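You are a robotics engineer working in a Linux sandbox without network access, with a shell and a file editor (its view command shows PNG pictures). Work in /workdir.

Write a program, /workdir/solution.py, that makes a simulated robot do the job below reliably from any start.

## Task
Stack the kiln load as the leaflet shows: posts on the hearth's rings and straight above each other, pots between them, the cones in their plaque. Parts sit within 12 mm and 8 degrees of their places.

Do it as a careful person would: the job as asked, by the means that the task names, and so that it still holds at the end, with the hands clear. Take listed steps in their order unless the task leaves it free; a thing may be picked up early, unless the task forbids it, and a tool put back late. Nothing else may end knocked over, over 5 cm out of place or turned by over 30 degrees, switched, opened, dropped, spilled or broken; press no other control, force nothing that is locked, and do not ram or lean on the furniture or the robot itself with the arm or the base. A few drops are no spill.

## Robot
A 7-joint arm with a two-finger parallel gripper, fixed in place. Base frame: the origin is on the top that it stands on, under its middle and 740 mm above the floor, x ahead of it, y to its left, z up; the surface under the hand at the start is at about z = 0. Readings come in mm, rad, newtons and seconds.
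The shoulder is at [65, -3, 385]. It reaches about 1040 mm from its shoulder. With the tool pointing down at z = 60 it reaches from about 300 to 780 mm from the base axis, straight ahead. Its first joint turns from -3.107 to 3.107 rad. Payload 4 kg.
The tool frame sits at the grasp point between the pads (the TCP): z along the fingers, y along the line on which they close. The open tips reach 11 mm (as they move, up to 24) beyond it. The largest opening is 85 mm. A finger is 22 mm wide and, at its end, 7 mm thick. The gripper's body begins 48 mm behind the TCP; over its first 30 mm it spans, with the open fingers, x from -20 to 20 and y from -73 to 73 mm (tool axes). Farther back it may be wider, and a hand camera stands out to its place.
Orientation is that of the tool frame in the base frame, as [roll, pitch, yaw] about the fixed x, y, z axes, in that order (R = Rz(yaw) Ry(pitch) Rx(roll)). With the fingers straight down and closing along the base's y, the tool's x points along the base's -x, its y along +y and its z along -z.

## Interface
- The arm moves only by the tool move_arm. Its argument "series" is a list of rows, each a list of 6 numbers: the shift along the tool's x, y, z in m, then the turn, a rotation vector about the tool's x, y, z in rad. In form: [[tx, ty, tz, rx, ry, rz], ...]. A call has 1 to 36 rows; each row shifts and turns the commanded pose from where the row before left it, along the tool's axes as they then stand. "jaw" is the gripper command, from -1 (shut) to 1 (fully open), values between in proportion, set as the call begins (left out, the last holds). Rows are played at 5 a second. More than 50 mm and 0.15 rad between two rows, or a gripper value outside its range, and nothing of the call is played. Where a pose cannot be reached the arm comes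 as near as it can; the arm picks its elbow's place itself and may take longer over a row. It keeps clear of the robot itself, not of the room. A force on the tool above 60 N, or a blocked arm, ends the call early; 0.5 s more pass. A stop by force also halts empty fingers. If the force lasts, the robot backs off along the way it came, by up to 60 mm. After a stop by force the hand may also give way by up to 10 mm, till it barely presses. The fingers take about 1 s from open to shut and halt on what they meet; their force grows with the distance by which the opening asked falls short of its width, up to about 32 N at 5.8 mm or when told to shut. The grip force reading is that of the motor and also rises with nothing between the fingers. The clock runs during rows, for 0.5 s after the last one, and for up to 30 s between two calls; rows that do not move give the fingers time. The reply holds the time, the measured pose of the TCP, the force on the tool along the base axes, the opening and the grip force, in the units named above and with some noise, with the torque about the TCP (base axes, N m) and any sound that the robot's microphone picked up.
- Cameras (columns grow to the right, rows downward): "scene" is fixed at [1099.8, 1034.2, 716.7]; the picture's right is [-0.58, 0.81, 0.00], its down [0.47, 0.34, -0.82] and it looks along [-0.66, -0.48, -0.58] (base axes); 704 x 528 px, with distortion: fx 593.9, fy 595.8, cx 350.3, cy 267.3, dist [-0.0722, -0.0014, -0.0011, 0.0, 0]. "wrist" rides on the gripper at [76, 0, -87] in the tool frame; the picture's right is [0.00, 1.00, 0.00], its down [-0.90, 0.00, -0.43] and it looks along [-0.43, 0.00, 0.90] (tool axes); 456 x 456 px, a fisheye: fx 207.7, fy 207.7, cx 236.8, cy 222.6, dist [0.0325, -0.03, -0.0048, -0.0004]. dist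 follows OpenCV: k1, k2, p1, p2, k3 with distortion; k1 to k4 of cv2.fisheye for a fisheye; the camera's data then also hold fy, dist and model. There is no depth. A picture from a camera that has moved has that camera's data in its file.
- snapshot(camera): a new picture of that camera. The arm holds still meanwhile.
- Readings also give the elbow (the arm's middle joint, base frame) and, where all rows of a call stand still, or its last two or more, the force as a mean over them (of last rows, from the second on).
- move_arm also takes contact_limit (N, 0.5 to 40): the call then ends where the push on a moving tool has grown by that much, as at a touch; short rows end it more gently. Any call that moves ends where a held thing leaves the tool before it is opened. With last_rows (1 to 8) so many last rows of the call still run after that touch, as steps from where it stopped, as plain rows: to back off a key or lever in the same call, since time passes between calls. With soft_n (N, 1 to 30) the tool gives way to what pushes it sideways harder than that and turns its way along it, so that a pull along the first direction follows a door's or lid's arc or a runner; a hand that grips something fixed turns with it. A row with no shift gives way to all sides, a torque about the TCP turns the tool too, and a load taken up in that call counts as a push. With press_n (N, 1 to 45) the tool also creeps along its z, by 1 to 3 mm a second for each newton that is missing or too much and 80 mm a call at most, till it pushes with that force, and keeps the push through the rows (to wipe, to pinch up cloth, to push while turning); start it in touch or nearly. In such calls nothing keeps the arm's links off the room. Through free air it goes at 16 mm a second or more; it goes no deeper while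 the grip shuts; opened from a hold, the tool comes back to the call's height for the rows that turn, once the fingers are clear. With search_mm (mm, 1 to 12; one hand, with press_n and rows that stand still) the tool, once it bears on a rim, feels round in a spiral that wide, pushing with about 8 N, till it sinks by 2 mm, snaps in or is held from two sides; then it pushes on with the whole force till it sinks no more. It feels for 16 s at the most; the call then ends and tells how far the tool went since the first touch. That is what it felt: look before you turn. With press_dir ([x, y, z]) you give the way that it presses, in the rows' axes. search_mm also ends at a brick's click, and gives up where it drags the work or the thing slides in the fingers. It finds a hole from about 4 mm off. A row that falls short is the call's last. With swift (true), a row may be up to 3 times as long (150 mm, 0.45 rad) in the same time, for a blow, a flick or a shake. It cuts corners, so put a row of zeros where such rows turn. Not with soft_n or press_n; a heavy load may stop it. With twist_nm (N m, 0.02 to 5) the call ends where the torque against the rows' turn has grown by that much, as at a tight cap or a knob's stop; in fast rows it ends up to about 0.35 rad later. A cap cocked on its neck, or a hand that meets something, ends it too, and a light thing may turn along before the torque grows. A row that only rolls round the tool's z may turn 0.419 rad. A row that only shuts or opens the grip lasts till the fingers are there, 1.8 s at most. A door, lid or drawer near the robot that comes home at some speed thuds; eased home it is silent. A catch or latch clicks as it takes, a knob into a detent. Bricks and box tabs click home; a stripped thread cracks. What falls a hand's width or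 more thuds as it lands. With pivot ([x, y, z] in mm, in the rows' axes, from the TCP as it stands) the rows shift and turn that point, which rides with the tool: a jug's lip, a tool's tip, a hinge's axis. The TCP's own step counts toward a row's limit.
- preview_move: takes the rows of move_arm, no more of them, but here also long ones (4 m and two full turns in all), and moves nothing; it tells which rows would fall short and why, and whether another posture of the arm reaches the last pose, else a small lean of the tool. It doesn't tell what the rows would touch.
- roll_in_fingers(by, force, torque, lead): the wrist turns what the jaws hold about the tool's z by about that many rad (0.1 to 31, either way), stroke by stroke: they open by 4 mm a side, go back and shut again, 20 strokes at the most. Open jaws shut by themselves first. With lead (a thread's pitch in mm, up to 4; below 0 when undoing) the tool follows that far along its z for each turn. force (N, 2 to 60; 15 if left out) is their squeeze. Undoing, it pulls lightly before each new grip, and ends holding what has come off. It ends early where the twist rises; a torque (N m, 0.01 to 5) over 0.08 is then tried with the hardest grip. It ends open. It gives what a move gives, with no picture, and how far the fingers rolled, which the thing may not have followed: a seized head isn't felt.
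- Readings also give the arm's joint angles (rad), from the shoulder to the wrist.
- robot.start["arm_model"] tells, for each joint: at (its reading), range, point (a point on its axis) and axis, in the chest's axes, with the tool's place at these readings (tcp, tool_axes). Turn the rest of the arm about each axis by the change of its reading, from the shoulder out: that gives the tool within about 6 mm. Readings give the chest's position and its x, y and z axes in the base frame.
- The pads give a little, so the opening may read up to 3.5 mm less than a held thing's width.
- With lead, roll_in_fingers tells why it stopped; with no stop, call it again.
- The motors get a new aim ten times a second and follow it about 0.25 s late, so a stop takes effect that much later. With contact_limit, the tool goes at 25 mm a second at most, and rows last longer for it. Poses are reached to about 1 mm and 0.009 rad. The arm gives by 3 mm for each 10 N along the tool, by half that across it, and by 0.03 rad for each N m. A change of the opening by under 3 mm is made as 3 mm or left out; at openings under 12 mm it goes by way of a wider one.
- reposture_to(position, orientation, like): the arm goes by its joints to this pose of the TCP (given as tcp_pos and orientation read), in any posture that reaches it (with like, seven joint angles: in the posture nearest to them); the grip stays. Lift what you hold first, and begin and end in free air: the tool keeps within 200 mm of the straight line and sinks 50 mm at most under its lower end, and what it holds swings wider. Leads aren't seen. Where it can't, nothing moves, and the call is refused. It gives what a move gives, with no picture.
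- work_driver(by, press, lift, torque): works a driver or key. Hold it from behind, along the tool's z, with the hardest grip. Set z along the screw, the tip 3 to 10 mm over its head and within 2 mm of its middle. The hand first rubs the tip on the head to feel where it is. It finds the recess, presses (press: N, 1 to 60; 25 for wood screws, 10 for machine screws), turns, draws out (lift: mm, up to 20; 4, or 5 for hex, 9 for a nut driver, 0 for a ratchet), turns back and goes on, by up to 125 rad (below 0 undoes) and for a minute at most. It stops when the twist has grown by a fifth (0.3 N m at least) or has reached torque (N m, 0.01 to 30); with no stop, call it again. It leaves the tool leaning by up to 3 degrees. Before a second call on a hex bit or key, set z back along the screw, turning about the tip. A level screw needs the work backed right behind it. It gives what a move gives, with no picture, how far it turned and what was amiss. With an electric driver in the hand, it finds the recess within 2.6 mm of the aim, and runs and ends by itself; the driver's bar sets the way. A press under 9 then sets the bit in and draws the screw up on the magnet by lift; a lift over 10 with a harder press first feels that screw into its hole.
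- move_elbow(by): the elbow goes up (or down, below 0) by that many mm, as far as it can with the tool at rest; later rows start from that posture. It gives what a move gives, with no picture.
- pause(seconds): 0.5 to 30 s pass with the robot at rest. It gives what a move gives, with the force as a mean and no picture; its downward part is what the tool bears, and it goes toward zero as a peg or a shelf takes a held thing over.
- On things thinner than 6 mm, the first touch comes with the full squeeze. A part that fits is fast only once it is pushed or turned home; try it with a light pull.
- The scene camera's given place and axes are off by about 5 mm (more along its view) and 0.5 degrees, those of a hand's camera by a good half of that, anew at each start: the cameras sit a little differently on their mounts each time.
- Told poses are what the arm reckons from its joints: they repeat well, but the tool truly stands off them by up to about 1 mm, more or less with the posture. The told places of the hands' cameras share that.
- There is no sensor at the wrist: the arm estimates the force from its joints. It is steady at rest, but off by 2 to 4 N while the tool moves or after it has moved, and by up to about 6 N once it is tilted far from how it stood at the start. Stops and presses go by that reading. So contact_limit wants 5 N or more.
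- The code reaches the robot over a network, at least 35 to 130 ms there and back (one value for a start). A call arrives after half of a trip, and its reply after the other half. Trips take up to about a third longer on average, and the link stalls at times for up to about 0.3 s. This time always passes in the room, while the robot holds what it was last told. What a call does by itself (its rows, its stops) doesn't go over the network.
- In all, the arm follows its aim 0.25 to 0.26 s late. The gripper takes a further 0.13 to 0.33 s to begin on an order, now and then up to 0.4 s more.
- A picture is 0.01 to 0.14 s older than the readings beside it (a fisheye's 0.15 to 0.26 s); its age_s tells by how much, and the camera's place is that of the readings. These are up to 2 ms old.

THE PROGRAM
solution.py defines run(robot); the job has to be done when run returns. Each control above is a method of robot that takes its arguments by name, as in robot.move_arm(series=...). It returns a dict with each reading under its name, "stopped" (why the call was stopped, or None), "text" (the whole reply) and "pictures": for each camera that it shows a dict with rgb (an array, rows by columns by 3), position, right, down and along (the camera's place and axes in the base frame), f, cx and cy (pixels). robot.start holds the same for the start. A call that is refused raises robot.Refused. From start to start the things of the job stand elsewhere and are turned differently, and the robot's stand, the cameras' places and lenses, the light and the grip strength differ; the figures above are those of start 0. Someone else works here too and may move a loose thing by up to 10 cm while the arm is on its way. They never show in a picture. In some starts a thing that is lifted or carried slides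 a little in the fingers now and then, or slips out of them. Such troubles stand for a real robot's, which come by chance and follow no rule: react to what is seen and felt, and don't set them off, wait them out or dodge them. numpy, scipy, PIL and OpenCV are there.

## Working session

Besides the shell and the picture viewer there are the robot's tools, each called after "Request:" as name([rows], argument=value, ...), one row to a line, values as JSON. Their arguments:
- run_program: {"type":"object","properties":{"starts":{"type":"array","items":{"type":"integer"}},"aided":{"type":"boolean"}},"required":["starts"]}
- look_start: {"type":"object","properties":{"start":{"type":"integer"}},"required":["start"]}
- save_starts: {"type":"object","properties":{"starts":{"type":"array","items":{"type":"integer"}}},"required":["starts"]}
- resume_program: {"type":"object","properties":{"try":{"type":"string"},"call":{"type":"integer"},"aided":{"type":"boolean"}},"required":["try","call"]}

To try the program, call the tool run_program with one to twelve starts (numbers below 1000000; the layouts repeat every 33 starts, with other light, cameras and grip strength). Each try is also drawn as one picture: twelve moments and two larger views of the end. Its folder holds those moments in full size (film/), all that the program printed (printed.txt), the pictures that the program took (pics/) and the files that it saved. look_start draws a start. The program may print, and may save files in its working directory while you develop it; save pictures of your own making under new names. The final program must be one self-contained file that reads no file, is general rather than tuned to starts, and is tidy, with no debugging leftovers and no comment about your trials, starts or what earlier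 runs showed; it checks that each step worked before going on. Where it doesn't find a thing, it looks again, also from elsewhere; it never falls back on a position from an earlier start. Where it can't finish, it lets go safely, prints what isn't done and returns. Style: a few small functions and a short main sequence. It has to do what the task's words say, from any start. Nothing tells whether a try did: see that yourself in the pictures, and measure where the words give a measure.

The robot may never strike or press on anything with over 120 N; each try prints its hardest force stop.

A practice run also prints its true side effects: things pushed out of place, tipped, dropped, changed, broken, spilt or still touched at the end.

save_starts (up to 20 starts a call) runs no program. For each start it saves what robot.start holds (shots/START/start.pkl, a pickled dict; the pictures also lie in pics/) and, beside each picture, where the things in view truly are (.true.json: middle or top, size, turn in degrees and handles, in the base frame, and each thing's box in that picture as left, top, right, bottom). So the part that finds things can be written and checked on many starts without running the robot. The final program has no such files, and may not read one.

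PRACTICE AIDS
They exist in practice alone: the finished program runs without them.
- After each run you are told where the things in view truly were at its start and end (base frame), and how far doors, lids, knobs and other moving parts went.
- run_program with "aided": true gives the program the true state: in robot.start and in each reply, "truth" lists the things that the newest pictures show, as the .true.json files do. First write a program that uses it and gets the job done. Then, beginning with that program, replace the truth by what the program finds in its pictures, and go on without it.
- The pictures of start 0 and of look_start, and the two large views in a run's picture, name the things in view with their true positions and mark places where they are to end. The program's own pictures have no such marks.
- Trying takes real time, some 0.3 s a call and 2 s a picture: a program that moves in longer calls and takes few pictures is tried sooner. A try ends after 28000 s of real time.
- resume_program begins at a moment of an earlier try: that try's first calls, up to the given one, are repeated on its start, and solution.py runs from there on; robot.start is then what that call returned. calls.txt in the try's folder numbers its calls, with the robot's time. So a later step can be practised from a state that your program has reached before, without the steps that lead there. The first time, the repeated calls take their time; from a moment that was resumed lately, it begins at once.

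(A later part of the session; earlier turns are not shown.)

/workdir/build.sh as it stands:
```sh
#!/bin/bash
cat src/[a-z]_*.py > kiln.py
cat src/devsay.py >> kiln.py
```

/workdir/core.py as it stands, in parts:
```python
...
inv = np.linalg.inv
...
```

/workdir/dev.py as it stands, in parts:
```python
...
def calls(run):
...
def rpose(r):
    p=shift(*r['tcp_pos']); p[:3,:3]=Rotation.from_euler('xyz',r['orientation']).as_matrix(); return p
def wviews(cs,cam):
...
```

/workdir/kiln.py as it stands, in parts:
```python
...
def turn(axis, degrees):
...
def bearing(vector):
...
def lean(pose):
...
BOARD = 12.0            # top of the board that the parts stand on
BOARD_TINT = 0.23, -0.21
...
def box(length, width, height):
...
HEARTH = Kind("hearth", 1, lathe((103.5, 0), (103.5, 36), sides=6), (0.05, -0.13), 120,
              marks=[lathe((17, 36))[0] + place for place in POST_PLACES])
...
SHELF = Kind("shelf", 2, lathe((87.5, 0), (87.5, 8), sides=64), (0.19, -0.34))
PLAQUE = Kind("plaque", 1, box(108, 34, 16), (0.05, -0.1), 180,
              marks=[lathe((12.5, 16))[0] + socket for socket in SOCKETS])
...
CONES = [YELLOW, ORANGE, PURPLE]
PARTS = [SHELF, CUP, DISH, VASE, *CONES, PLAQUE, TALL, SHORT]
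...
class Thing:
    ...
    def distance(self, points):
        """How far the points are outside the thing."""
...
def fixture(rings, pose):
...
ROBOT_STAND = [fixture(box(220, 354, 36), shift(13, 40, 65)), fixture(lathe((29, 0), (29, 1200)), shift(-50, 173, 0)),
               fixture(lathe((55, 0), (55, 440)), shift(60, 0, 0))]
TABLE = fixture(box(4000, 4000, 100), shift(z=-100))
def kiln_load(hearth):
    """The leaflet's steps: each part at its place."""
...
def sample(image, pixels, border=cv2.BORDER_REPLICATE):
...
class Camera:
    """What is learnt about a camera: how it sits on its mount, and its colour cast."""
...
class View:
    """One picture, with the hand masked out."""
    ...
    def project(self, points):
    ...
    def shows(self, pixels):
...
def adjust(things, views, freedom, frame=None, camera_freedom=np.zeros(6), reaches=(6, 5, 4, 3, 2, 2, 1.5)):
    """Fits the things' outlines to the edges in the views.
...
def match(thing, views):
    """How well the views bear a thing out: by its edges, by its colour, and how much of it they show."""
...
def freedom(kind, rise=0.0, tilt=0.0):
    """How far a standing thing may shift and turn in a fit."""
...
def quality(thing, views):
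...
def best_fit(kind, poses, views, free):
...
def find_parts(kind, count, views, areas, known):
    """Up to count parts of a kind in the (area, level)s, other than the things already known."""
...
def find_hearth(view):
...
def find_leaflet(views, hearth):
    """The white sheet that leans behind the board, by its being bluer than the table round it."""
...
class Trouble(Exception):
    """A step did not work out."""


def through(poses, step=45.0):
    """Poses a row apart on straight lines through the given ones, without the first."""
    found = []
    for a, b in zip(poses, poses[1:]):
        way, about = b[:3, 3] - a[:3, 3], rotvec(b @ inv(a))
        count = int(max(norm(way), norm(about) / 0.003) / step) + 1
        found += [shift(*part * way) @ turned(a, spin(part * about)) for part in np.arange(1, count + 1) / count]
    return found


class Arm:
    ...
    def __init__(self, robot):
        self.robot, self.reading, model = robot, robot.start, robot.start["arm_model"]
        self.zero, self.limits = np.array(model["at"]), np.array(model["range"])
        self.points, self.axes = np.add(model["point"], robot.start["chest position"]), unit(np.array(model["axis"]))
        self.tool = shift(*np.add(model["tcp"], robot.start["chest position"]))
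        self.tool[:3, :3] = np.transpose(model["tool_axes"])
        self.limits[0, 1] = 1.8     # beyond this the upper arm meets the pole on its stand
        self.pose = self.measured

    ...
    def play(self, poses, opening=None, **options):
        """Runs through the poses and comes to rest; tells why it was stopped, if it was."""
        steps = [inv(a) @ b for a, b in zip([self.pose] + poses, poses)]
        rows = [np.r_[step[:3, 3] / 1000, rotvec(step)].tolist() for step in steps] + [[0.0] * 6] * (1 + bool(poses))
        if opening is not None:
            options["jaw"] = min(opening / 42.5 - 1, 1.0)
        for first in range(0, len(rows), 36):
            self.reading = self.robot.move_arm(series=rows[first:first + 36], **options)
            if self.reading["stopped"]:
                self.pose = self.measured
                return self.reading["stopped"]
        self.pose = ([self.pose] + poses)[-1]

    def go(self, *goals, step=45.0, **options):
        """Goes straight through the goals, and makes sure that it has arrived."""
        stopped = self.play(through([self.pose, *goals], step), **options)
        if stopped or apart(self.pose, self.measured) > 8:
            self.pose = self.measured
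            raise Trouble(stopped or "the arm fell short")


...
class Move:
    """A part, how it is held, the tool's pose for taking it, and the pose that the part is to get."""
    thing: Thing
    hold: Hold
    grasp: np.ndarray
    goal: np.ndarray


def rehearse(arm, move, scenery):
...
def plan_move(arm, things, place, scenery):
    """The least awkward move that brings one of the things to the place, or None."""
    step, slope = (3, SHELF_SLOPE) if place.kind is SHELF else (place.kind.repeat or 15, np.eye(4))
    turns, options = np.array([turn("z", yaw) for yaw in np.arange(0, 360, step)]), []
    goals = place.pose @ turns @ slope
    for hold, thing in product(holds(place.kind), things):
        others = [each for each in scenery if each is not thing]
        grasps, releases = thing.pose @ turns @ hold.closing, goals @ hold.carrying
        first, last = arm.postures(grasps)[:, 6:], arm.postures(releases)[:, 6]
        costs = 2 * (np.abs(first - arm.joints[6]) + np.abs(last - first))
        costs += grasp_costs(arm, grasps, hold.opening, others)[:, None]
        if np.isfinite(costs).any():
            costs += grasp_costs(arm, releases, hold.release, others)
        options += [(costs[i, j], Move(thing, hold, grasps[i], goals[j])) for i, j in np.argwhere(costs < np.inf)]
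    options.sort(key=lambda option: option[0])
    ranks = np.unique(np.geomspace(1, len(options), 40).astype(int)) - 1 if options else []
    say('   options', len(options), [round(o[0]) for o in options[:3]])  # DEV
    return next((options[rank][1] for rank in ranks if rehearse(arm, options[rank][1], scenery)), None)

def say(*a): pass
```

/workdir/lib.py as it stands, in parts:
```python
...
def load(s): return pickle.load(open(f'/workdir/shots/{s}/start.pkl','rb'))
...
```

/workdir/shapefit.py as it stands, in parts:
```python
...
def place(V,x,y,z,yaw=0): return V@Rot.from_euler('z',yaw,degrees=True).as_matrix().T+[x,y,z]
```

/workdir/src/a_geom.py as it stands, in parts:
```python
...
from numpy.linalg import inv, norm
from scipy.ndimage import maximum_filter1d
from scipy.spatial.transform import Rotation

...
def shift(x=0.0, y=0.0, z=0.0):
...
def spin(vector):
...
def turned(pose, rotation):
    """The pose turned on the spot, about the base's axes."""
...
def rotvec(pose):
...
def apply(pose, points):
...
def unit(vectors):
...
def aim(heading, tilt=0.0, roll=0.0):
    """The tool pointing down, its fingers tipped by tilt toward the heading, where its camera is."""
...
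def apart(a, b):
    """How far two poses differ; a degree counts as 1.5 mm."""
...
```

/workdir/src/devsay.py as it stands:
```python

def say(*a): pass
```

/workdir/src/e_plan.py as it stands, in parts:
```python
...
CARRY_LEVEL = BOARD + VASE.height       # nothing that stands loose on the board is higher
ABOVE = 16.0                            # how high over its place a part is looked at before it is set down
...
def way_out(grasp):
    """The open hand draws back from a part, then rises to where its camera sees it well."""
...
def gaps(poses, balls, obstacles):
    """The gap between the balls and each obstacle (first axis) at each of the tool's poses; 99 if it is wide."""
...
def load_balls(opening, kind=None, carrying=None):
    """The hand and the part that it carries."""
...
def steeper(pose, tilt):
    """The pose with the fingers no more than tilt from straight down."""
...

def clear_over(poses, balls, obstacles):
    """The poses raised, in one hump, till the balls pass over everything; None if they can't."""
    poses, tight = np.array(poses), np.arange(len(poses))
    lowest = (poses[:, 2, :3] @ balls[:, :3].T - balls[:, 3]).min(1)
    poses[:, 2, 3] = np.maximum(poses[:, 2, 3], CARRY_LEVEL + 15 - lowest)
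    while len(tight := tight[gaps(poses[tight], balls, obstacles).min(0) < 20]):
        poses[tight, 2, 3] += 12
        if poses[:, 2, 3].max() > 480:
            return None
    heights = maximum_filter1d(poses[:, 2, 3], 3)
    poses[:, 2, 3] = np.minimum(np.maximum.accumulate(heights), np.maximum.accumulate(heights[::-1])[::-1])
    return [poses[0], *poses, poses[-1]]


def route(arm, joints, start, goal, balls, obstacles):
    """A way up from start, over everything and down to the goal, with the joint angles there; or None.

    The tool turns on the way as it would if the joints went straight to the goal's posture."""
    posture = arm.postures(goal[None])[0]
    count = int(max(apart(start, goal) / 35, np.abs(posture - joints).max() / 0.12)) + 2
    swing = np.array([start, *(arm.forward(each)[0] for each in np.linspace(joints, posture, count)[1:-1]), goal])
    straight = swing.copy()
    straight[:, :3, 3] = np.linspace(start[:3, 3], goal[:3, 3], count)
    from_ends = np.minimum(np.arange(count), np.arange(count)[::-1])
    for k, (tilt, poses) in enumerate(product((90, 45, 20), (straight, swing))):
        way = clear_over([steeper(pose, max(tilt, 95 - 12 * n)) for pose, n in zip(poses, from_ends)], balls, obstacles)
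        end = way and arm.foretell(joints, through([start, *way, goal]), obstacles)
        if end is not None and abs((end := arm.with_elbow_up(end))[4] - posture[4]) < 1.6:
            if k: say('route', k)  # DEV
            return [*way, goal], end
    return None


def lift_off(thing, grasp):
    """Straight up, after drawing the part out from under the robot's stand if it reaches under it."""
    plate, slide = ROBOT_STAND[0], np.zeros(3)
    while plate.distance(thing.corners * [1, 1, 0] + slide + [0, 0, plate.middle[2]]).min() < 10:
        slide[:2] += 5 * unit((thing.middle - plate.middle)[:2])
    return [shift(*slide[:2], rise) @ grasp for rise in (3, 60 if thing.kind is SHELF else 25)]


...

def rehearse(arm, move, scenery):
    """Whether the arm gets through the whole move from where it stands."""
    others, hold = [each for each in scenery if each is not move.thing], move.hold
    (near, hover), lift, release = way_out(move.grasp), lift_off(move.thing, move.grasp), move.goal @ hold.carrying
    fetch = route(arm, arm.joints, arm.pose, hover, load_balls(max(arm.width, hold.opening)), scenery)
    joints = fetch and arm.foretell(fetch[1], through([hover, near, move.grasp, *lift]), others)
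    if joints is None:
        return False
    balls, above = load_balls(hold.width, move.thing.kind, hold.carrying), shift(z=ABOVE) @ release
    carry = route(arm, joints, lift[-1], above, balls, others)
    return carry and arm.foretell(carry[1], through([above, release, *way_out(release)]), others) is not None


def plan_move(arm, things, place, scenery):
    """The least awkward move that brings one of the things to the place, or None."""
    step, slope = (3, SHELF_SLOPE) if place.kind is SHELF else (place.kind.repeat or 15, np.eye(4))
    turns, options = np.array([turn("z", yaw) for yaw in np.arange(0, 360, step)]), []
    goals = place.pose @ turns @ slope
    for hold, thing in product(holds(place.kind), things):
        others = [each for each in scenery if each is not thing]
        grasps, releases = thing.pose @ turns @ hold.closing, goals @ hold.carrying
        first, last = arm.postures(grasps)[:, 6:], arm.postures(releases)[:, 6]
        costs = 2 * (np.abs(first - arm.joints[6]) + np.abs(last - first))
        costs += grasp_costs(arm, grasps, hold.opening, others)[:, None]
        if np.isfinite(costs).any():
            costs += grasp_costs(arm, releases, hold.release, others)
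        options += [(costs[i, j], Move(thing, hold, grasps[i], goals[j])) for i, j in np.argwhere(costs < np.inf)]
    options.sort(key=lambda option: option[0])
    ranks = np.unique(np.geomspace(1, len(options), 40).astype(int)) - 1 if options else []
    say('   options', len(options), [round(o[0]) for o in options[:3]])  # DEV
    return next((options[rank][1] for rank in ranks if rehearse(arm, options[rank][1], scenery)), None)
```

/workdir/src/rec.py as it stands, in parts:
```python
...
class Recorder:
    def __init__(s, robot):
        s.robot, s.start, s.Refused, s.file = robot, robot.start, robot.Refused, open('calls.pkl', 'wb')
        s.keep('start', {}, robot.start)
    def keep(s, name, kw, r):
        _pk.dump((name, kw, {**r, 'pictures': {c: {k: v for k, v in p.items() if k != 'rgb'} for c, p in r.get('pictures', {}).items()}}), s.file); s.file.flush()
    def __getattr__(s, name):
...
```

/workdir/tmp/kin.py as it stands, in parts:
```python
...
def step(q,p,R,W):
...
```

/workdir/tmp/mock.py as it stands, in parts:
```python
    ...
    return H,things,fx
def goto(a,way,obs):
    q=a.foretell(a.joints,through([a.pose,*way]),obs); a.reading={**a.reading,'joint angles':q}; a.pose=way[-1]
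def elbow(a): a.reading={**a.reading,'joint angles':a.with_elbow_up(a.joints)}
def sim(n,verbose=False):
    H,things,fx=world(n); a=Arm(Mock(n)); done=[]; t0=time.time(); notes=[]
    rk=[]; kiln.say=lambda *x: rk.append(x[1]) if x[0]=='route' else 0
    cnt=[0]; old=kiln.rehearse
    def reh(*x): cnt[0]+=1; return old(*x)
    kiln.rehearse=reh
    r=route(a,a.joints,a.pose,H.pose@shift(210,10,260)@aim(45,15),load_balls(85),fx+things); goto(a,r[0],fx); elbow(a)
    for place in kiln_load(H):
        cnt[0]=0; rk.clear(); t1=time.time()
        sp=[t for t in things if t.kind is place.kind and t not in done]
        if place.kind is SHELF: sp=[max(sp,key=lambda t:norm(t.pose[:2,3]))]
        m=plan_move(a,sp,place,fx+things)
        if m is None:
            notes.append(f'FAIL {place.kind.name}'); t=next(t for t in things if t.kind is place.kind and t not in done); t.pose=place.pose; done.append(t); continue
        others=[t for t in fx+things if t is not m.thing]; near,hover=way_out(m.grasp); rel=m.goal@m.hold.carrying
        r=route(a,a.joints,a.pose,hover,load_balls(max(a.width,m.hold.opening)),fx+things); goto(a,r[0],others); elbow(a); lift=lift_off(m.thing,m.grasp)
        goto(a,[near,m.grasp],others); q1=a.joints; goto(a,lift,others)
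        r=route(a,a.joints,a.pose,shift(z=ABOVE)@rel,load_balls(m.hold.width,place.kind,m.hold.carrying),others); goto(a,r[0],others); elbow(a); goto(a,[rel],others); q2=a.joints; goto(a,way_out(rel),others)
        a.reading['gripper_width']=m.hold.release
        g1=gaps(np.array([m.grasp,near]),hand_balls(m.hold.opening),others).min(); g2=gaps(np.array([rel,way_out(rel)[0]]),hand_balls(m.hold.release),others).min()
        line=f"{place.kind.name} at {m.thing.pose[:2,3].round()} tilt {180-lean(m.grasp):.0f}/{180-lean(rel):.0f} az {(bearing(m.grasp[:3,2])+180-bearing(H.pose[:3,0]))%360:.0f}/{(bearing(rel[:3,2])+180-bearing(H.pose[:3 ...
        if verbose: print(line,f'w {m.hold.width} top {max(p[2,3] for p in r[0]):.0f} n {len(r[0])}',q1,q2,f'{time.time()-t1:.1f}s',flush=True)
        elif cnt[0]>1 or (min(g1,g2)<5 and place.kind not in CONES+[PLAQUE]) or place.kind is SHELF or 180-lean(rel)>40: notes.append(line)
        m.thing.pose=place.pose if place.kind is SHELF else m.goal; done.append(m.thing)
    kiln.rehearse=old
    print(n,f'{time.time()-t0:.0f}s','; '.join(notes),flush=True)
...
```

```bash
cd /workdir
cat > src/d_arm.py <<'E'


# ---------------------------------------------------------------- the arm

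class Trouble(Exception):
    """A step did not work out."""


def through(poses, step):
    """Poses a row apart on straight lines through the given ones, without the first."""
    found = []
    for a, b in zip(poses, poses[1:]):
        way, about = b[:3, 3] - a[:3, 3], rotvec(b @ inv(a))
        count = int(max(norm(way), norm(about) / 0.003) / step) + 1
        found += [shift(*part * way) @ turned(a, spin(part * about)) for part in np.arange(1, count + 1) / count]
    return found


class Arm:
    """Moves the arm, and relates its joint angles to the tool's pose."""

    def __init__(self, robot):
        self.robot, self.reading, model = robot, robot.start, robot.start["arm_model"]
        points = np.add([*model["point"], model["tcp"]], robot.start["chest position"])
        self.shoulder, self.lengths = np.r_[points[0, :2], points[1, 2]], norm(np.diff(points[1::2], axis=0), axis=1)
        self.limits = np.array(model["range"])
        self.limits[0, 1] = 1.83        # beyond this the upper arm meets the pole on its stand
        self.pose = self.measured

    @property
    def measured(self):
        return shift(*self.reading["tcp_pos"]) @ spin(Rotation.from_euler("xyz", self.reading["orientation"]).as_rotvec())

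    @property
    def joints(self):
        return np.array(self.reading["joint angles"])

    @property
    def width(self):
        return self.reading["gripper_width"]

    def slack(self, joints):
        return np.minimum(joints - self.limits[:, 0], self.limits[:, 1] - joints).min(-1)

    def forward(self, joints):
        """The tool's poses, the elbow's and the wrist's places for rows of joint angles."""
        upper = Rotation.from_euler("ZYZ", joints[:, :3] * [1, 1, -1])
        fore = upper * Rotation.from_rotvec(joints[:, 3:4] * [0, 1, 0])
        hand = fore * Rotation.from_euler("ZYZ", joints[:, 4:] * [-1, 1, -1] + [0, 0, np.pi])
        links = [link.apply([0, 0, length]) for link, length in zip((upper, fore, hand), self.lengths)]
        elbow, wrist, tool = self.shoulder + np.cumsum(links, axis=0)
        poses = np.tile(np.eye(4), (len(joints), 1, 1))
        poses[:, :3, :3], poses[:, :3, 3] = hand.as_matrix(), tool
        return poses, elbow, wrist

    def postures(self, poses, twist=0.0):
        """Joint angles for tool poses: the elbow up but away from the pole, the fifth joint near twist."""
        a, b, c = self.lengths
        x, y, z = (wrist := poses[:, :3, 3] - c * poses[:, :3, 2] - self.shoulder).T
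        elbow = np.arccos(np.clip((x * x + y * y + z * z - a * a - b * b) / (2 * a * b), -1, 1))
        pitch = np.arctan2(np.hypot(x, y), z) - np.arctan2(b * np.sin(elbow), a + b * np.cos(elbow))
        swivel = Rotation.from_rotvec(unit(wrist) * 1.6 * np.maximum(np.arctan2(y, x) - 1.66, 0)[:, None])
        arm = np.c_[np.arctan2(y, x), pitch, 0 * x]
        upper = swivel * Rotation.from_euler("ZYZ", arm)
        arm = np.where(swivel.magnitude()[:, None] > 0, upper.as_euler("ZYZ") * [1, 1, -1], arm)
        fore = upper * Rotation.from_rotvec(elbow[:, None] * [0, 1, 0])
        fifth, sixth, seventh = (fore.inv() * Rotation.from_matrix(poses[:, :3, :3])).as_euler("ZYZ").T
        flip = np.cos(fifth + twist) < 0
        fifth, seventh = (np.angle(np.exp(1j * (np.pi * flip - angle))) for angle in (fifth, seventh - np.pi))
        return np.c_[arm, elbow, fifth, np.where(flip, -sixth, sixth), seventh]

    def play(self, poses, opening=None, **options):
        """Runs through the poses and comes to rest; tells why it was stopped, if it was."""
        steps = [inv(a) @ b for a, b in zip([self.pose] + poses, poses)]
        rows = [np.r_[step[:3, 3] / 1000, rotvec(step)].tolist() for step in steps] + [[0.0] * 6] * (1 + bool(poses))
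        if opening is not None:
            options["jaw"] = min(opening / 42.5 - 1, 1.0)
        for first in range(0, len(rows), 36):
            self.reading = self.robot.move_arm(series=rows[first:first + 36], **options)
            if self.reading["stopped"]:
                self.pose = self.measured
                return self.reading["stopped"]
        self.pose = ([self.pose] + poses)[-1]

    def confirm(self, stopped):
        if stopped or apart(self.pose, self.measured) > 8:
            self.pose = self.measured
            raise Trouble(stopped or "the arm fell short")

    def go(self, *goals, step=40.0, **options):
        """Goes straight through the goals."""
        self.confirm(self.play(through([self.pose, *goals], step), **options))

    def swing(self, posture):
        """Goes straight by the joints to the posture, in short stretches."""
        count = int(np.abs(posture - self.joints)[:6].max() / 0.7) + 1
        for joints in np.linspace(self.joints, posture, count + 1)[1:]:
            pose = self.forward(joints[None])[0][0]
            angles = Rotation.from_matrix(pose[:3, :3]).as_euler("xyz")
            try:
                self.reading = self.robot.reposture_to(position=pose[:3, 3].tolist(), orientation=angles.tolist(),
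                                                       like=joints.tolist())
            except self.robot.Refused as refusal:
                raise Trouble(str(refusal))
            self.pose = pose
            self.confirm(self.reading["stopped"])
E
python3 - <<'E'
s=open('src/e_plan.py').read()
a=s.index('def clear_over('); b=s.index('def lift_off(')
s=s[:a]+'''def clear_over(arm, stops, twists, balls, obstacles):
    """Raises three tool poses till the joints' straight ways between them are free. Gives their postures, or None."""
    shares = np.maximum(1 - np.abs(np.linspace(0, 2, 25)[:, None] - [0, 1, 2]), 0)
    while stops[:, 2, 3].max() < 420:
        postures = arm.postures(stops, twists)
        poses, elbows, wrists = arm.forward(shares @ postures)
        lowest = (poses[:, 2, :3] @ balls[:, :3].T - balls[:, 3]).min(1) + poses[:, 2, 3]
        forearm = np.min([obstacle.distance(np.linspace(elbows, wrists, 7)).min(0) for obstacle in obstacles], axis=0)
        tight = (lowest < CARRY_LEVEL + 15) | (gaps(poses, balls, obstacles).min(0) < 20) | (forearm < 55)
        if not tight.any():
            return postures if arm.slack(postures).min() > 0.08 else None
        stops[:, 2, 3] += 12 * shares[tight].max(0)
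    return None


def route(arm, twist, start, goal, balls, obstacles):
    """A way over everything: the pose to rise to from start, and the postures that lead on to above the goal; or None."""
    first, usual = arm.postures(start[None], twist)[0], arm.postures(goal[None])[0]
    lasts = [last for last in (usual, arm.postures(goal[None], usual[4] + np.pi)[0]) if abs(last[4]) < 2.3]
    for k, (last, tilt) in enumerate(product(sorted(lasts, key=lambda last: norm(last - first)), (90, 45, 0))):
        middle = steeper(arm.forward((first + last)[None] / 2)[0][0], tilt)
        middle[:3, 3] = (start + goal)[:3, 3] / 2
        stops = np.array([start, middle, goal])
        postures = clear_over(arm, stops, np.linspace(first[4], last[4], 3), balls, obstacles)
        if postures is not None:
            if k: say('route', k)  # DEV
            return stops[0], postures
    return None


'''+s[b:]
a=s.index('def rehearse('); b=s.index('def plan_move(')
s=s[:a]+'''def rehearse(arm, move, scenery):
    """Whether there are ways to the part, and with it to its place."""
    thing, hold, others = move.thing, move.hold, [each for each in scenery if each is not move.thing]
    fetch = route(arm, arm.joints[4], arm.pose, way_out(move.grasp)[-1], load_balls(max(arm.width, hold.opening)), scenery)
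    return fetch and route(arm, fetch[1][-1, 4], lift_off(thing, move.grasp)[-1], shift(z=ABOVE) @ move.goal @ hold.carrying,
                           load_balls(hold.width, thing.kind, hold.carrying), others)


'''+s[b:]
s=s.replace("from scipy.ndimage import maximum_filter1d\n","")
open('src/e_plan.py','w').write(s)
s=open('src/a_geom.py').read().replace("from scipy.ndimage import maximum_filter1d\n",""); open('src/a_geom.py','w').write(s)
s=open('tmp/mock.py').read()
a=s.index('def goto('); b=s.index('def sim(')
s=s[:a]+'''def goto(a,goal,balls,obs):
    r=route(a,a.joints[4],a.pose,goal,balls,obs); a.reading={**a.reading,'joint angles':a.postures(goal[None],r[1][-1,4])[0]}; a.pose=goal
    return a.forward(r[1])[0][:,2,3].round(),np.abs(np.diff(r[1],axis=0)).max(1).sum().round(1)
def line_to(a,goal): a.reading={**a.reading,'joint angles':a.postures(goal[None],a.joints[4])[0]}; a.pose=goal
'''+s[b:]
s=s.replace("r=route(a,a.joints,a.pose,H.pose@shift(210,10,260)@aim(45,15),load_balls(85),fx+things); goto(a,r[0],fx); elbow(a)","goto(a,H.pose@shift(210,10,260)@aim(45,15),load_balls(85),fx+things)")
a=s.index("        r=route(a,a.joints,a.pose,hover"); b=s.index("        a.reading['gripper_width']")
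s=s[:a]+'''        r1=goto(a,hover,load_balls(max(a.width,m.hold.opening)),fx+things); line_to(a,m.grasp); q1=a.joints; line_to(a,lift_off(m.thing,m.grasp)[-1])
        r2=goto(a,shift(z=ABOVE)@rel,load_balls(m.hold.width,place.kind,m.hold.carrying),others); line_to(a,rel); q2=a.joints; line_to(a,way_out(rel)[-1])
'''+s[b:]
s=s.replace("top {max(p[2,3] for p in r[0]):.0f} n {len(r[0])}","{r1} {r2}").replace("r{rk[-2:]}\"","r{rk[-2:]} {r2[0] if place.kind is SHELF else ''}\"")
open('tmp/mock.py','w').write(s)
E
./build.sh; export OMP_NUM_THREADS=1; python3 - <<'E'
import warnings
from dev import *
class M: start=lib.load(0)
a=Arm(M)
for n,kw,r in calls('011_start0')[::2]+calls('010_start2'):
    if 'joint angles' in r:
        q=np.array(r['joint angles']); p=a.forward(q[None])[0][0]; print((p-rpose(r))[:3,3],round(apart(p,rpose(r)),1),q,a.postures(rpose(r)[None],q[4])[0])
E
python3 tmp/mock.py 0;python3 tmp/mock.py 3
```

```text
[ 1.9  -0.04 -0.53] 2.0 [ 1.    0.32 -0.07  1.6   0.02  1.22  2.08] [ 1.05  0.32  0.    1.6  -0.    1.22  2.09]
[ 0.43 -1.82  0.33] 1.9 [ 0.61  0.8   0.02  1.   -0.02  1.31  0.31] [0.6  0.8  0.   1.   0.   1.3  0.29]
[ 0.36 -0.9   0.47] 1.1 [0.59 0.8  0.07 1.   0.02 1.3  0.28] [0.56 0.8  0.   1.   0.07 1.3  0.25]
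[ 0.82 -0.51  0.42] 1.1 [0.82 0.9  0.04 1.2  1.98 0.78 1.89] [0.8 0.9 0.  1.2 2.  0.8 1.9]
[ 0.82  2.68 -3.28] 4.3 [ 1.61  1.   -0.28  1.7   1.59  1.58  1.5 ] [ 1.63  0.98 -0.25  1.71  1.57  1.57  1.49]
[ 0.69  1.42 -1.84] 2.4 [ 1.75  1.2  -0.19  1.7   1.59  1.59  1.5 ] [ 1.64  1.22 -0.35  1.7   1.68  1.73  1.5 ]
[ 0.99 -0.32 -0.23] 1.1 [ 0.77  0.9  -0.05  1.5  -1.68  1.17  1.51] [ 0.8  0.9  0.   1.5 -1.7  1.2  1.5]
[ 0.95 -0.01 -0.35] 1.0 [ 0.79  0.9  -0.02  1.   -0.01 -0.4   0.03] [ 0.8   0.9   0.    1.   -0.01 -0.4   0.01]
[ 2.   -0.42  0.44] 2.1 [ 1.21  0.5   0.02  1.7  -0.02  0.9  -2.48] [ 1.2   0.5   0.    1.7  -0.01  0.9  -2.5 ]
[ 1.47  0.13 -0.15] 1.5 [ 0.94  0.33 -0.08  1.64  0.03  1.18  2.11] [1.   0.33 0.   1.64 0.   1.18 2.14]
[ 0.49 -2.08  0.58] 2.2 [ 1.32  0.43  0.18  1.78 -0.09  0.94  0.65] [1.19 0.43 0.   1.78 0.   0.93 0.55]
[-1.64 -3.14  5.09] 6.2 [ 1.22  0.93  0.53  0.88 -0.42  1.42 -0.64] [ 1.03  0.9   0.    0.87  0.    1.37 -0.85]
[-0.12 -2.16  2.28] 3.1 [ 0.9   0.66  0.24  1.36 -0.17  1.13  0.93] [ 0.77  0.66  0.    1.36 -0.    1.12  0.8 ]
[-1.44 -1.69  4.67] 5.2 [ 0.71  0.95  0.38  0.85 -0.41  1.15  0.4 ] [ 0.57  0.94  0.    0.84 -0.06  1.11  0.23]
tall post at [598. 325.] tilt 0/0 az 135/150 gap 31/31 tries 1 r[]  w 26 (array([272., 211., 151.]), np.float64(0.3)) (array([151., 155., 156.]), np.float64(0.5)) [0.54 1.12 0.   1.1  0.   0.91 0.24] [0.71 0.86 0.   1.62 0.   0.66 0.34] 1.1s
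tall post at [598. 400.] tilt 0/0 az 150/150 gap 16/31 tries 1 r[]  w 26 (array([187., 169., 151.]), np.float64(0.7)) (array([151., 155., 156.]), np.float64(0.3)) [0.64 1.22 0.   0.86 0.   1.06 0.41] [0.77 1.05 0.   1.13 0.   0.96 0.28] 0.7s
tall post at [598. 475.] tilt 15/15 az 240/240 gap 15/29 tries 1 r[]  w 26 (array([187., 168., 149.]), np.float64(0.3)) (array([158., 188., 165.]), np.float64(0.8)) [ 0.68  1.17  0.    1.04 -0.14  0.7   0.46] [ 0.89  0.82  0.    1.8  -0.15  0.27  0.29] 0.4s
cup at [668. 368.] tilt 15/15 az 195/210 gap 22/16 tries 1 r[]  w 48 (array([185., 161., 136.]), np.float64(0.7)) (array([138., 171., 180.]), np.float64(0.5)) [ 0.58  1.17  0.    1.08  0.13  0.65 -0.42] [ 0.91  0.92  0.    1.59  0.25  0.4  -0.61] 0.9s
cup at [663. 489.] tilt 15/15 az 210/120 gap 22/20 tries 1 r[]  w 48 (array([172., 154., 136.]), np.float64(0.9)) (array([141., 175., 168.]), np.float64(2.0)) [ 0.7   1.34  0.    0.66  0.06  0.89 -0.21] [ 0.97  0.94  0.    1.52  0.32  0.82 -2.26] 0.7s
cup at [745. 252.] tilt 15/15 az 225/240 gap 13/20 tries 1 r[]  w 48 (array([172., 148., 124.]), np.float64(2.8)) (array([138., 144., 146.]), np.float64(0.7)) [ 0.3   1.24  0.    0.94 -0.18  0.74  0.61] [ 0.65  0.89  0.    1.68 -0.29  0.35  0.66] 0.4s
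shelf at [800. 380.] tilt 62/86 az 210/189 gap 12/3 tries 1 r[] [178. 183. 176.] w 8 (array([172., 152., 134.]), np.float64(1.4)) (array([178., 183., 176.]), np.float64(1.5)) [ 0.44  1.27  0.    1.62  0.1  -0.84  1.54] [ 1.56  1.42  0.    1.97 -1.39 -1.54  1.33] 1.0s
short post at [302. 400.] tilt 0/0 az 225/210 gap 15/15 tries 1 r[]  w 26 (array([216., 186., 135.]), np.float64(2.2)) (array([150., 198., 204.]), np.float64(0.3)) [1.03 0.91 0.   1.79 0.   0.44 1.33] [0.71 0.77 0.   1.6  0.   0.78 1.39] 1.2s
short post at [302. 475.] tilt 0/0 az 225/210 gap 15/15 tries 1 r[]  w 26 (array([239., 187., 135.]), np.float64(0.4)) (array([146., 199., 204.]), np.float64(0.5)) [1.1  0.99 0.   1.54 0.   0.61 1.26] [0.77 0.98 0.   1.11 0.   1.05 1.33] 0.8s
short post at [302. 325.] tilt 15/15 az 120/90 gap 14/13 tries 1 r[]  w 26 (array([239., 192., 141.]), np.float64(0.8)) (array([134., 182., 204.]), np.float64(0.7)) [1.1  0.91 0.   1.87 0.43 0.55 0.6 ] [1.   0.97 0.   1.16 0.15 1.23 0.51] 0.5s
dish at [210. 486.] tilt 0/0 az 150/120 gap 12/11 tries 1 r[]  w 49 (array([237., 182., 127.]), np.float64(0.8)) (array([127., 194., 229.]), np.float64(0.5)) [ 1.27  0.97  0.    1.63  0.    0.54 -0.22] [ 0.86  0.94  0.    1.24  0.    0.96 -0.34] 1.1s
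dish at [208. 313.] tilt 0/0 az 75/60 gap 12/11 tries 1 r[]  w 49 (array([231., 179., 127.]), np.float64(1.1)) (array([127., 153., 201.]), np.float64(0.6)) [ 1.13  0.84  0.    2.2   0.    0.1  -1.39] [ 0.83  0.77  0.    1.62  0.    0.75 -1.35] 0.7s
dish at [ 82. 601.] tilt 0/0 az 150/120 gap 12/11 tries 1 r[]  w 49 (array([231., 179., 127.]), np.float64(0.9)) (array([127., 190., 235.]), np.float64(0.8)) [ 1.53  1.11  0.    1.24  0.    0.79 -0.49] [ 0.71  0.89  0.    1.35  0.    0.9  -0.19] 0.5s
shelf at [100. 380.] tilt 62/86 az 336/180 gap 12/2 tries 1 r[1, 1] [228. 278. 253.] w 8 (array([240., 199., 140.]), np.float64(1.6)) (array([228., 278., 253.]), np.float64(2.4)) [ 0.58  1.25  0.    1.78 -0.95  1.14 -1.67] [ 1.58  1.28 -0.    1.87  1.57  1.5  -1.58] 1.4s
vase at [610. 591.] tilt 30/30 az 270/240 gap 41/46 tries 1 r[2, 2]  w 25 (array([289., 285., 177.]), np.float64(2.3)) (array([167., 244., 294.]), np.float64(1.2)) [ 0.66  1.35  0.    0.65 -0.54  0.88 -1.94] [ 0.58  0.55  0.    1.89 -0.82  0.31 -1.94] 0.9s
vase at [706. 574.] tilt 30/30 az 225/285 gap 46/34 tries 1 r[]  w 25 (array([313., 237., 161.]), np.float64(2.4)) (array([167., 276., 338.]), np.float64(1.6)) [ 0.71  1.36  0.    0.6  -0.06  0.65  0.11] [ 0.51  0.59  0.    1.82 -0.78  0.76  1.91] 0.5s
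plaque at [299. 581.] tilt 0/0 az 167/90 gap 6/5 tries 1 r[]  w 34 (array([313., 219., 124.]), np.float64(1.6)) (array([124., 203., 251.]), np.float64(1.0)) [1.18 1.17 0.   1.1  0.   0.88 0.17] [ 0.85  0.86  0.    1.24  0.    1.04 -0.85] 0.2s
yellow cone at [ 68. 543.] tilt 0/0 az 141/150 gap 11/2 tries 1 r[]  w 17.5 (array([276., 203., 131.]), np.float64(0.7)) (array([131., 182., 272.]), np.float64(0.9)) [ 1.55  1.01  0.    1.5   0.    0.63 -0.67] [0.8  0.9  0.   1.1  0.   1.14 0.25] 0.2s
orange cone at [185. 551.] tilt 0/0 az 102/90 gap 11/2 tries 1 r[]  w 17.5 (array([291., 211., 131.]), np.float64(1.4)) (array([131., 191., 279.]), np.float64(0.5)) [ 1.35  1.05  0.    1.39  0.    0.7  -1.13] [ 0.85  0.85  0.    1.22  0.    1.08 -0.85] 0.3s
purple cone at [120. 540.] tilt 0/0 az 89/90 gap 11/2 tries 1 r[]  w 17.5 (array([291., 211., 131.]), np.float64(0.7)) (array([131., 168., 258.]), np.float64(0.6)) [ 1.46  1.02  0.    1.48 -0.    0.64 -1.47] [ 0.9   0.8   0.    1.32  0.    1.02 -0.9 ] 0.2s
0 14s 
tall post at [498. 325.] tilt 0/0 az 135/150 gap 16/31 tries 1 r[]  w 26 (array([272., 211., 151.]), np.float64(0.2)) (array([151., 155., 156.]), np.float64(0.4)) [0.64 0.98 0.   1.49 0.   0.68 0.15] [0.86 0.77 0.   1.88 0.   0.5  0.19] 1.1s
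tall post at [498. 475.] tilt 0/0 az 150/150 gap 16/31 tries 1 r[]  w 26 (array([187., 169., 151.]), np.float64(0.9)) (array([151., 155., 156.]), np.float64(0.4)) [0.83 1.16 0.   1.01 0.   0.97 0.22] [0.89 0.93 0.   1.44 0.   0.77 0.15] 0.7s
tall post at [498. 400.] tilt 0/0 az 135/150 gap 19/31 tries 1 r[]  w 26 (array([187., 169., 151.]), np.float64(0.2)) (array([168., 196., 166.]), np.float64(0.4)) [0.74 1.06 0.   1.28 0.   0.81 0.05] [ 1.08  0.83  0.    1.7   0.    0.61 -0.03] 0.5s
cup at [563. 325.] tilt 0/0 az 90/105 gap 23/19 tries 1 r[]  w 48 (array([187., 162., 138.]), np.float64(0.6)) (array([138., 168., 180.]), np.float64(0.4)) [ 0.57  1.09  0.    1.25  0.    0.8  -0.57] [ 1.    0.92  0.    1.52  0.    0.7  -0.74] 1.1s
cup at [567. 468.] tilt 0/0 az 90/45 gap 23/19 tries 1 r[]  w 48 (array([174., 156., 138.]), np.float64(0.8)) (array([140., 175., 167.]), np.float64(1.2)) [ 0.75  1.3   0.    0.71  0.    1.13 -0.75] [ 0.99  0.8   0.    1.86  0.    0.48 -1.78] 0.9s
cup at [628. 250.] tilt 0/0 az 15/135 gap 20/19 tries 1 r[]  w 48 (array([174., 150., 126.]), np.float64(0.8)) (array([138., 144., 146.]), np.float64(1.7)) [ 0.41  1.15  0.    1.14  0.    0.85 -1.72] [ 0.84  0.87  0.    1.66  0.    0.61 -0.05] 0.5s
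shelf at [700. 380.] tilt 62/86 az 258/318 gap 13/3 tries 1 r[] [178. 176. 167.] w 8 (array([174., 150., 134.]), np.float64(1.5)) (array([178., 176., 167.]), np.float64(0.8)) [ 0.06  1.35  0.    1.27 -1.54  1.02  0.97] [ 0.23  1.53  0.    1.02 -1.02  1.84  1.07] 1.0s
short post at [202. 400.] tilt 0/0 az 225/210 gap 15/15 tries 1 r[]  w 26 (array([189., 196., 174.]), np.float64(1.4)) (array([150., 198., 204.]), np.float64(0.4)) [1.23 0.87 0.   1.94 0.   0.33 1.13] [0.86 0.66 0.   1.86 0.   0.63 1.24] 1.3s
short post at [202. 475.] tilt 0/0 az 240/225 gap 15/15 tries 1 r[]  w 26 (array([239., 187., 135.]), np.float64(0.4)) (array([146., 198., 204.]), np.float64(0.4)) [ 1.28  0.94  0.    1.68 -0.    0.52  1.34] [ 0.89  0.84  0.    1.42 -0.    0.87  1.46] 0.9s
short post at [202. 325.] tilt 15/15 az 120/90 gap 14/13 tries 1 r[]  w 26 (array([239., 192., 141.]), np.float64(0.9)) (array([134., 182., 204.]), np.float64(0.6)) [1.32 0.89 0.   1.99 0.39 0.49 0.4 ] [1.15 0.88 0.   1.39 0.12 1.12 0.36] 0.5s
dish at [282. 590.] tilt 0/0 az 135/120 gap 12/11 tries 1 r[]  w 49 (array([237., 182., 127.]), np.float64(0.8)) (array([127., 162., 194.]), np.float64(0.4)) [ 1.21  1.17  0.    1.09  0.    0.89 -0.43] [ 1.    0.82  0.    1.5   0.    0.82 -0.48] 1.2s
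dish at [137. 407.] tilt 0/0 az 90/60 gap 12/11 tries 1 r[]  w 49 (array([231., 179., 127.]), np.float64(0.9)) (array([127., 175., 220.]), np.float64(0.4)) [ 1.38  0.88  0.    1.97 -0.    0.29 -1.38] [ 0.99  0.68  0.    1.84  0.    0.62 -1.52] 0.7s
dish at [111. 326.] tilt 0/0 az 60/0 gap 12/11 tries 1 r[]  w 49 (array([231., 179., 127.]), np.float64(0.5)) (array([128., 197., 225.]), np.float64(0.7)) [ 1.42  0.84  0.    2.25 -0.    0.05 -1.94] [ 0.84  0.77  0.    1.64 -0.    0.74 -2.41] 0.5s
shelf at [  0. 380.] tilt 55/86 az 351/177 gap 12/4 tries 1 r[1, 1] [219. 258. 218.] w 8 (array([240., 210., 149.]), np.float64(0.8)) (array([219., 258., 218.]), np.float64(2.2)) [ 0.88  1.17  0.    1.85 -0.97  1.02 -1.69] [ 1.65  1.3  -0.22  1.77  1.39  1.73 -1.53] 1.0s
vase at [569. 600.] tilt 30/30 az 180/165 gap 46/46 tries 1 r[]  w 25 (array([252., 236., 162.]), np.float64(1.5)) (array([167., 222., 292.]), np.float64(1.1)) [ 1.05  1.33  0.    0.68  0.57  0.93 -1.35] [ 1.17  0.6   0.    1.8   0.75  0.82 -1.97] 1.0s
vase at [725. 561.] tilt 45/45 az 195/315 gap 45/22 tries 1 r[]  w 25 (array([313., 233., 152.]), np.float64(0.8)) (array([164., 301., 371.]), np.float64(3.4)) [ 0.85  1.35  0.    0.83  1.01  0.48 -1.39] [ 0.48  0.71  0.    1.8  -0.85  1.11  2.47] 0.8s
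plaque at [187. 566.] tilt 0/0 az 270/270 gap 6/5 tries 1 r[]  w 34 (array([316., 229., 124.]), np.float64(0.9)) (array([128., 219., 252.]), np.float64(0.4)) [1.35 1.08 0.   1.34 0.   0.73 1.79] [ 0.99  0.74  0.    1.5  -0.    0.9   2.15] 0.3s
yellow cone at [-28. 523.] tilt 0/0 az 317/270 gap 11/2 tries 1 r[]  w 17.5 (array([276., 203., 131.]), np.float64(0.6)) (array([131., 189., 280.]), np.float64(0.7)) [ 1.65  1.   -0.15  1.54  0.22  0.62  2.05] [0.94 0.76 0.   1.4  0.   0.98 2.2 ] 0.3s
orange cone at [ 75. 540.] tilt 0/0 az 269/270 gap 11/2 tries 1 r[]  w 17.5 (array([291., 211., 131.]), np.float64(0.6)) (array([131., 198., 284.]), np.float64(0.6)) [ 1.54  1.01  0.    1.49 -0.    0.64  1.58] [ 0.99  0.72  0.    1.48 -0.    0.94  2.15] 0.4s
purple cone at [ 18. 540.] tilt 0/0 az 264/270 gap 11/2 tries 1 r[]  w 17.5 (array([291., 211., 131.]), np.float64(0.8)) (array([131., 167., 258.]), np.float64(0.7)) [ 1.65  1.01 -0.    1.49  0.    0.64  1.38] [1.05 0.69 0.   1.55 0.   0.9  2.09] 0.3s
3 15s 
```

```bash
cd /workdir && cat > src/f_job.py <<'E'


# ---------------------------------------------------------------- keeping track

LOOKOUTS = [[(-230, 0, 100, 0), (-60, 150, 10, 0), (0, -20, 90, 0), (210, 10, 45, 15)],
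            [(-300, 100, 60, 0), (-150, -40, 150, 0), (60, 120, 45, 15), (260, -80, 0, 15)]]
CAMERA_FREEDOM = np.array([3, 3, 3, 0.006, 0.006, 0.006])


def fills(thing, place, within=6.0):
    """Whether the thing sits at the place."""
    offset, repeat = inv(place.pose) @ thing.pose, thing.kind.repeat
    twist = abs((bearing(offset[:3, 0]) + repeat / 2) % repeat - repeat / 2) if repeat else 0
    return thing.kind is place.kind and max(norm(offset[:3, 3]), lean(offset), twist) < within


def refit(thing, views):
    """Brings a thing's pose up to date, if the views show it about where it was."""
    upright = lean(thing.pose) < 5
    guesses = [thing.pose @ turn("z", yaw) for yaw in ((0, -20, 20) if thing.kind in CONES else (0,))]
    seen = best_fit(thing.kind, guesses, views, freedom(thing.kind) if upright else freedom(thing.kind, 2, 0.1))
    say('   refit', thing.kind.name, (seen.pose - thing.pose)[:3, 3], round(np.degrees(norm(rotvec(inv(thing.pose) @ seen.pose))), 1), np.array(match(seen, views)), seen.pose[:3, 3])  # DEV
    if quality(seen, views) > 0.45:
        thing.pose = seen.pose
    return thing.pose is seen.pose


class Bench:
    """The robot at its work, with what it knows of the things round it."""

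    def __init__(self, robot):
        self.robot, self.arm, self.camera = robot, Arm(robot), Camera()
        self.fixtures, self.things, self.load, self.hearth = [TABLE, *ROBOT_STAND], [], [], None

    def scenery(self, without=None):
        return self.fixtures + [thing for thing in self.things if thing is not without]

    def look(self):
        picture = self.robot.snapshot(camera="wrist")["pictures"]["wrist"]
        say('   picture', self.robot.count, 't', self.arm.reading['clock'])  # DEV
        return View(picture, self.camera, self.arm.measured, self.arm.width)

    def travel(self, goal, opening=None, carried=None):
        """Goes over everything to the goal, with the carried thing or with the fingers set to the opening."""
        arm = self.arm
        balls = (load_balls(arm.width, carried.kind, inv(carried.pose) @ arm.pose) if carried
                 else load_balls(max(arm.width, opening or 0)))
        way = route(arm, arm.joints[4], arm.pose, goal, balls, self.scenery(carried))
        if way is None:
            raise Trouble("no free way")
        raised, (first, *postures) = way
        if apart(raised, arm.pose) > 1:
            arm.go(raised)
        for posture in [first] * int(np.abs(first - arm.joints).max() > 0.4) + postures:
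            arm.swing(posture)
        arm.go(goal, opening=opening)

    def survey(self, lookouts):
        views = []
        for x, y, heading, tilt in lookouts:
            self.travel(self.hearth.pose @ shift(x, y, 260) @ aim(heading, tilt), opening=85)
            views.append(self.look())
        return views

    def get_bearings(self):
        """Finds the hearth and the leaflet, learns how the wrist camera sits, and finds the parts."""
        scene = View(self.robot.start["pictures"]["scene"], Camera())
        hearth = self.hearth = find_hearth(scene)
        if hearth is None:
            raise Trouble("the hearth was not found")
        hearth.pose = max((hearth.pose @ turn("z", yaw) for yaw in (0, 120, 240)),
                          key=lambda pose: pose[:3, 1] @ (pose[:3, 3] - self.arm.shoulder))
        self.fixtures.append(fixture(box(800, 250, 265), hearth.pose @ shift(0, -350, -BOARD)))
        views = [View(self.robot.start["pictures"]["wrist"], self.camera, self.arm.measured, self.arm.width)]
        views += self.survey(LOOKOUTS[0])
        adjust([hearth], views, freedom(HEARTH), camera_freedom=CAMERA_FREEDOM, reaches=(12, 10, 8, 6, 4, 3, 2, 2))
        board = apply(hearth.pose, list(product(range(-420, 421, 20), range(-100, 200, 20), [0])))
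        tints = [sample(view.tints, view.project(board))[view.shows(view.project(board))] for view in views]
        self.camera.cast = np.median(np.vstack(tints), axis=0) - BOARD_TINT
        self.fixtures[-1:] = [hearth, fixture(box(880, 330, BOARD), hearth.pose @ shift(0, 50, -BOARD)),
                              find_leaflet(views + [scene], hearth)]
        self.take_stock(views)
        upright = [thing for thing in self.things if lean(thing.pose) < 5]
        adjust([hearth, *upright], views, freedom(HEARTH), camera_freedom=CAMERA_FREEDOM, reaches=(2, 2, 1.5, 1.5))
        self.fixtures += [fixture(box(70, 70, 40), shift(*(shelf.pose - hearth.pose)[:2, 3]) @ hearth.pose)
                          for shelf in self.things if shelf.kind is SHELF]
        self.load = kiln_load(hearth)
        say('hearth', hearth.pose[:3, 3], bearing(hearth.pose[:3, 0]), 'camera', self.camera.offset[:3, 3], rotvec(self.camera.offset) * 1000, self.camera.cast)  # DEV

    def take_stock(self, views):
        """Finds the parts that are not built in."""
        self.things = [thing for thing in self.things if any(fills(thing, place) for place in self.load)]
        corners = apply(self.hearth.pose, list(product((-520, 520), (-220, 260), [0])))[:, :2]
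        area = corners.min(0), corners.max(0)
        for kind in PARTS:
            missing = kind.count - sum(thing.kind is kind for thing in self.things)
            level = BOARD + 40 * (kind is SHELF)
            for thing in find_parts(kind, missing, views, [(area, level)], [self.hearth, *self.things]) if missing else []:
                say('   found', kind.name, thing.middle, round(lean(thing.pose)), round(quality(thing, views), 2))  # DEV
                if lean(thing.pose) < 5:
                    thing.pose[2, 3] = min((0, level), key=lambda rest: abs(rest - thing.pose[2, 3]))
                    refit(thing, views)
                self.things.append(thing)

    def undone(self):
        return [place for place in self.load if not any(fills(thing, place) for thing in self.things)]

    def spare(self, kind):
        return [thing for thing in self.things
                if thing.kind is kind and not any(fills(thing, place) for place in self.load)]


# ---------------------------------------------------------------- the job

def pick_up(bench, move):
    """Looks at the part from close by, grips it and lifts it off."""
    arm, thing, hold = bench.arm, move.thing, move.hold
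    bench.travel(way_out(move.grasp)[-1], opening=hold.opening)
    expected = thing.pose
    if not refit(thing, [bench.look()]):
        raise Trouble(f"the {thing.kind.name} is not where it was")
    grasp = thing.pose @ inv(expected) @ move.grasp
    arm.go(*way_out(grasp)[::-1], grasp @ shift(z=-25))
    arm.go(grasp, step=5, contact_limit=10)
    arm.go(opening=0)
    say('   grip', arm.width, arm.reading['grip_force'], arm.reading['ft_force'], (inv(grasp) @ arm.measured)[:3, 3])  # DEV
    arm.go(*lift_off(thing, grasp), step=15)
    say('   lifted', arm.width, arm.reading['mean force'])  # DEV
    if abs(arm.width - hold.width) > 5:
        raise Trouble(f"the {thing.kind.name} is not in the fingers")
    thing.pose = arm.pose @ inv(hold.carrying)


def set_down(bench, move):
    """Carries the part to its place, sees how it sits in the fingers, and lowers it till it stands."""
    arm, thing, hold = bench.arm, move.thing, move.hold
    bench.travel(shift(z=ABOVE) @ move.goal @ hold.carrying, carried=thing)
    view = bench.look()
    thing.pose = arm.measured @ inv(hold.carrying)
    seen = Thing(thing.kind, thing.pose)
    adjust([seen], [view], np.array([5, 0.5, 5, 0.01, 0.15, 0.01]), frame=arm.measured @ shift(z=12))
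    d = inv(arm.measured @ shift(z=12)) @ seen.pose @ inv(thing.pose) @ arm.measured @ shift(z=12); say('   in hand', arm.width, d[:3, 3], np.degrees(rotvec(d)), np.array(match(thing, [view])), np.array(match(seen, [view])))  # DEV
    release = move.goal @ hold.carrying
    arm.go(shift(z=11 if thing.kind in CONES else 4) @ release)
    stopped = arm.play(through([arm.pose, shift(z=-6) @ release], 1.5), contact_limit=6)
    say('   touch', (arm.measured - release)[:3, 3], arm.reading['ft_force'], stopped)  # DEV
    if thing.kind is SHELF:
        arm.go(release)
    arm.go(opening=hold.release)
    thing.pose = move.place.pose @ turn("z", bearing((inv(move.place.pose) @ move.goal)[:3, 0]))
    near, hover = way_out(arm.pose)
    arm.go(near, near, hover, step=20)
    if not refit(thing, [bench.look()]):
        raise Trouble(f"the {thing.kind.name} is not where it was put")


def run(robot):
    robot = Recorder(robot); np.set_printoptions(precision=2, suppress=True, linewidth=200)  # DEV
    bench = Bench(robot)
    bench.get_bearings()
    for place in bench.load:
        spare = bench.spare(place.kind)
        if place.kind is SHELF:
            spare = [max(spare, key=lambda shelf: norm(shelf.middle))]
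        say('STEP', place.kind.name, place.pose[:3, 3])  # DEV
        move = plan_move(bench.arm, spare, place, bench.scenery())
        say('   from', move.thing.pose[:3, 3], 'tilt', round(180 - lean(move.grasp)), round(180 - lean(move.goal @ move.hold.carrying)), 'width', move.hold.width)  # DEV
        pick_up(bench, move)
        set_down(bench, move)
        if place.kind is PLAQUE:
            for cone in bench.load[-3:]:
                cone.pose = move.thing.pose @ inv(move.goal) @ cone.pose
E
python3 - <<'E'
s=open('src/e_plan.py').read()
s=s.replace('''    grasp: np.ndarray
    goal: np.ndarray
''','''    grasp: np.ndarray
    goal: np.ndarray
    place: Thing
''').replace("grasps[i], goals[j])","grasps[i], goals[j], place)")
open('src/e_plan.py','w').write(s)
s=open('src/rec.py').read()
s=s.replace("        s.keep('start'","        s.count = -1\n        s.keep('start'").replace("        _pk.dump(","        s.count += 1\n        _pk.dump(")
open('src/rec.py','w').write(s)
E
cat > build.sh <<'E'
#!/bin/bash
# kiln.py: for offline work; solution.py: with the recorder, or without the DEV lines if "final" is given
cat src/[a-z]_*.py src/devsay.py > kiln.py
if [ "$1" = final ]; then cat src/[a-z]_*.py | grep -v '# DEV$' > solution.py; else cat src/[a-z]_*.py src/rec.py > solution.py; fi
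E
./build.sh
```

```text
(no output)
```

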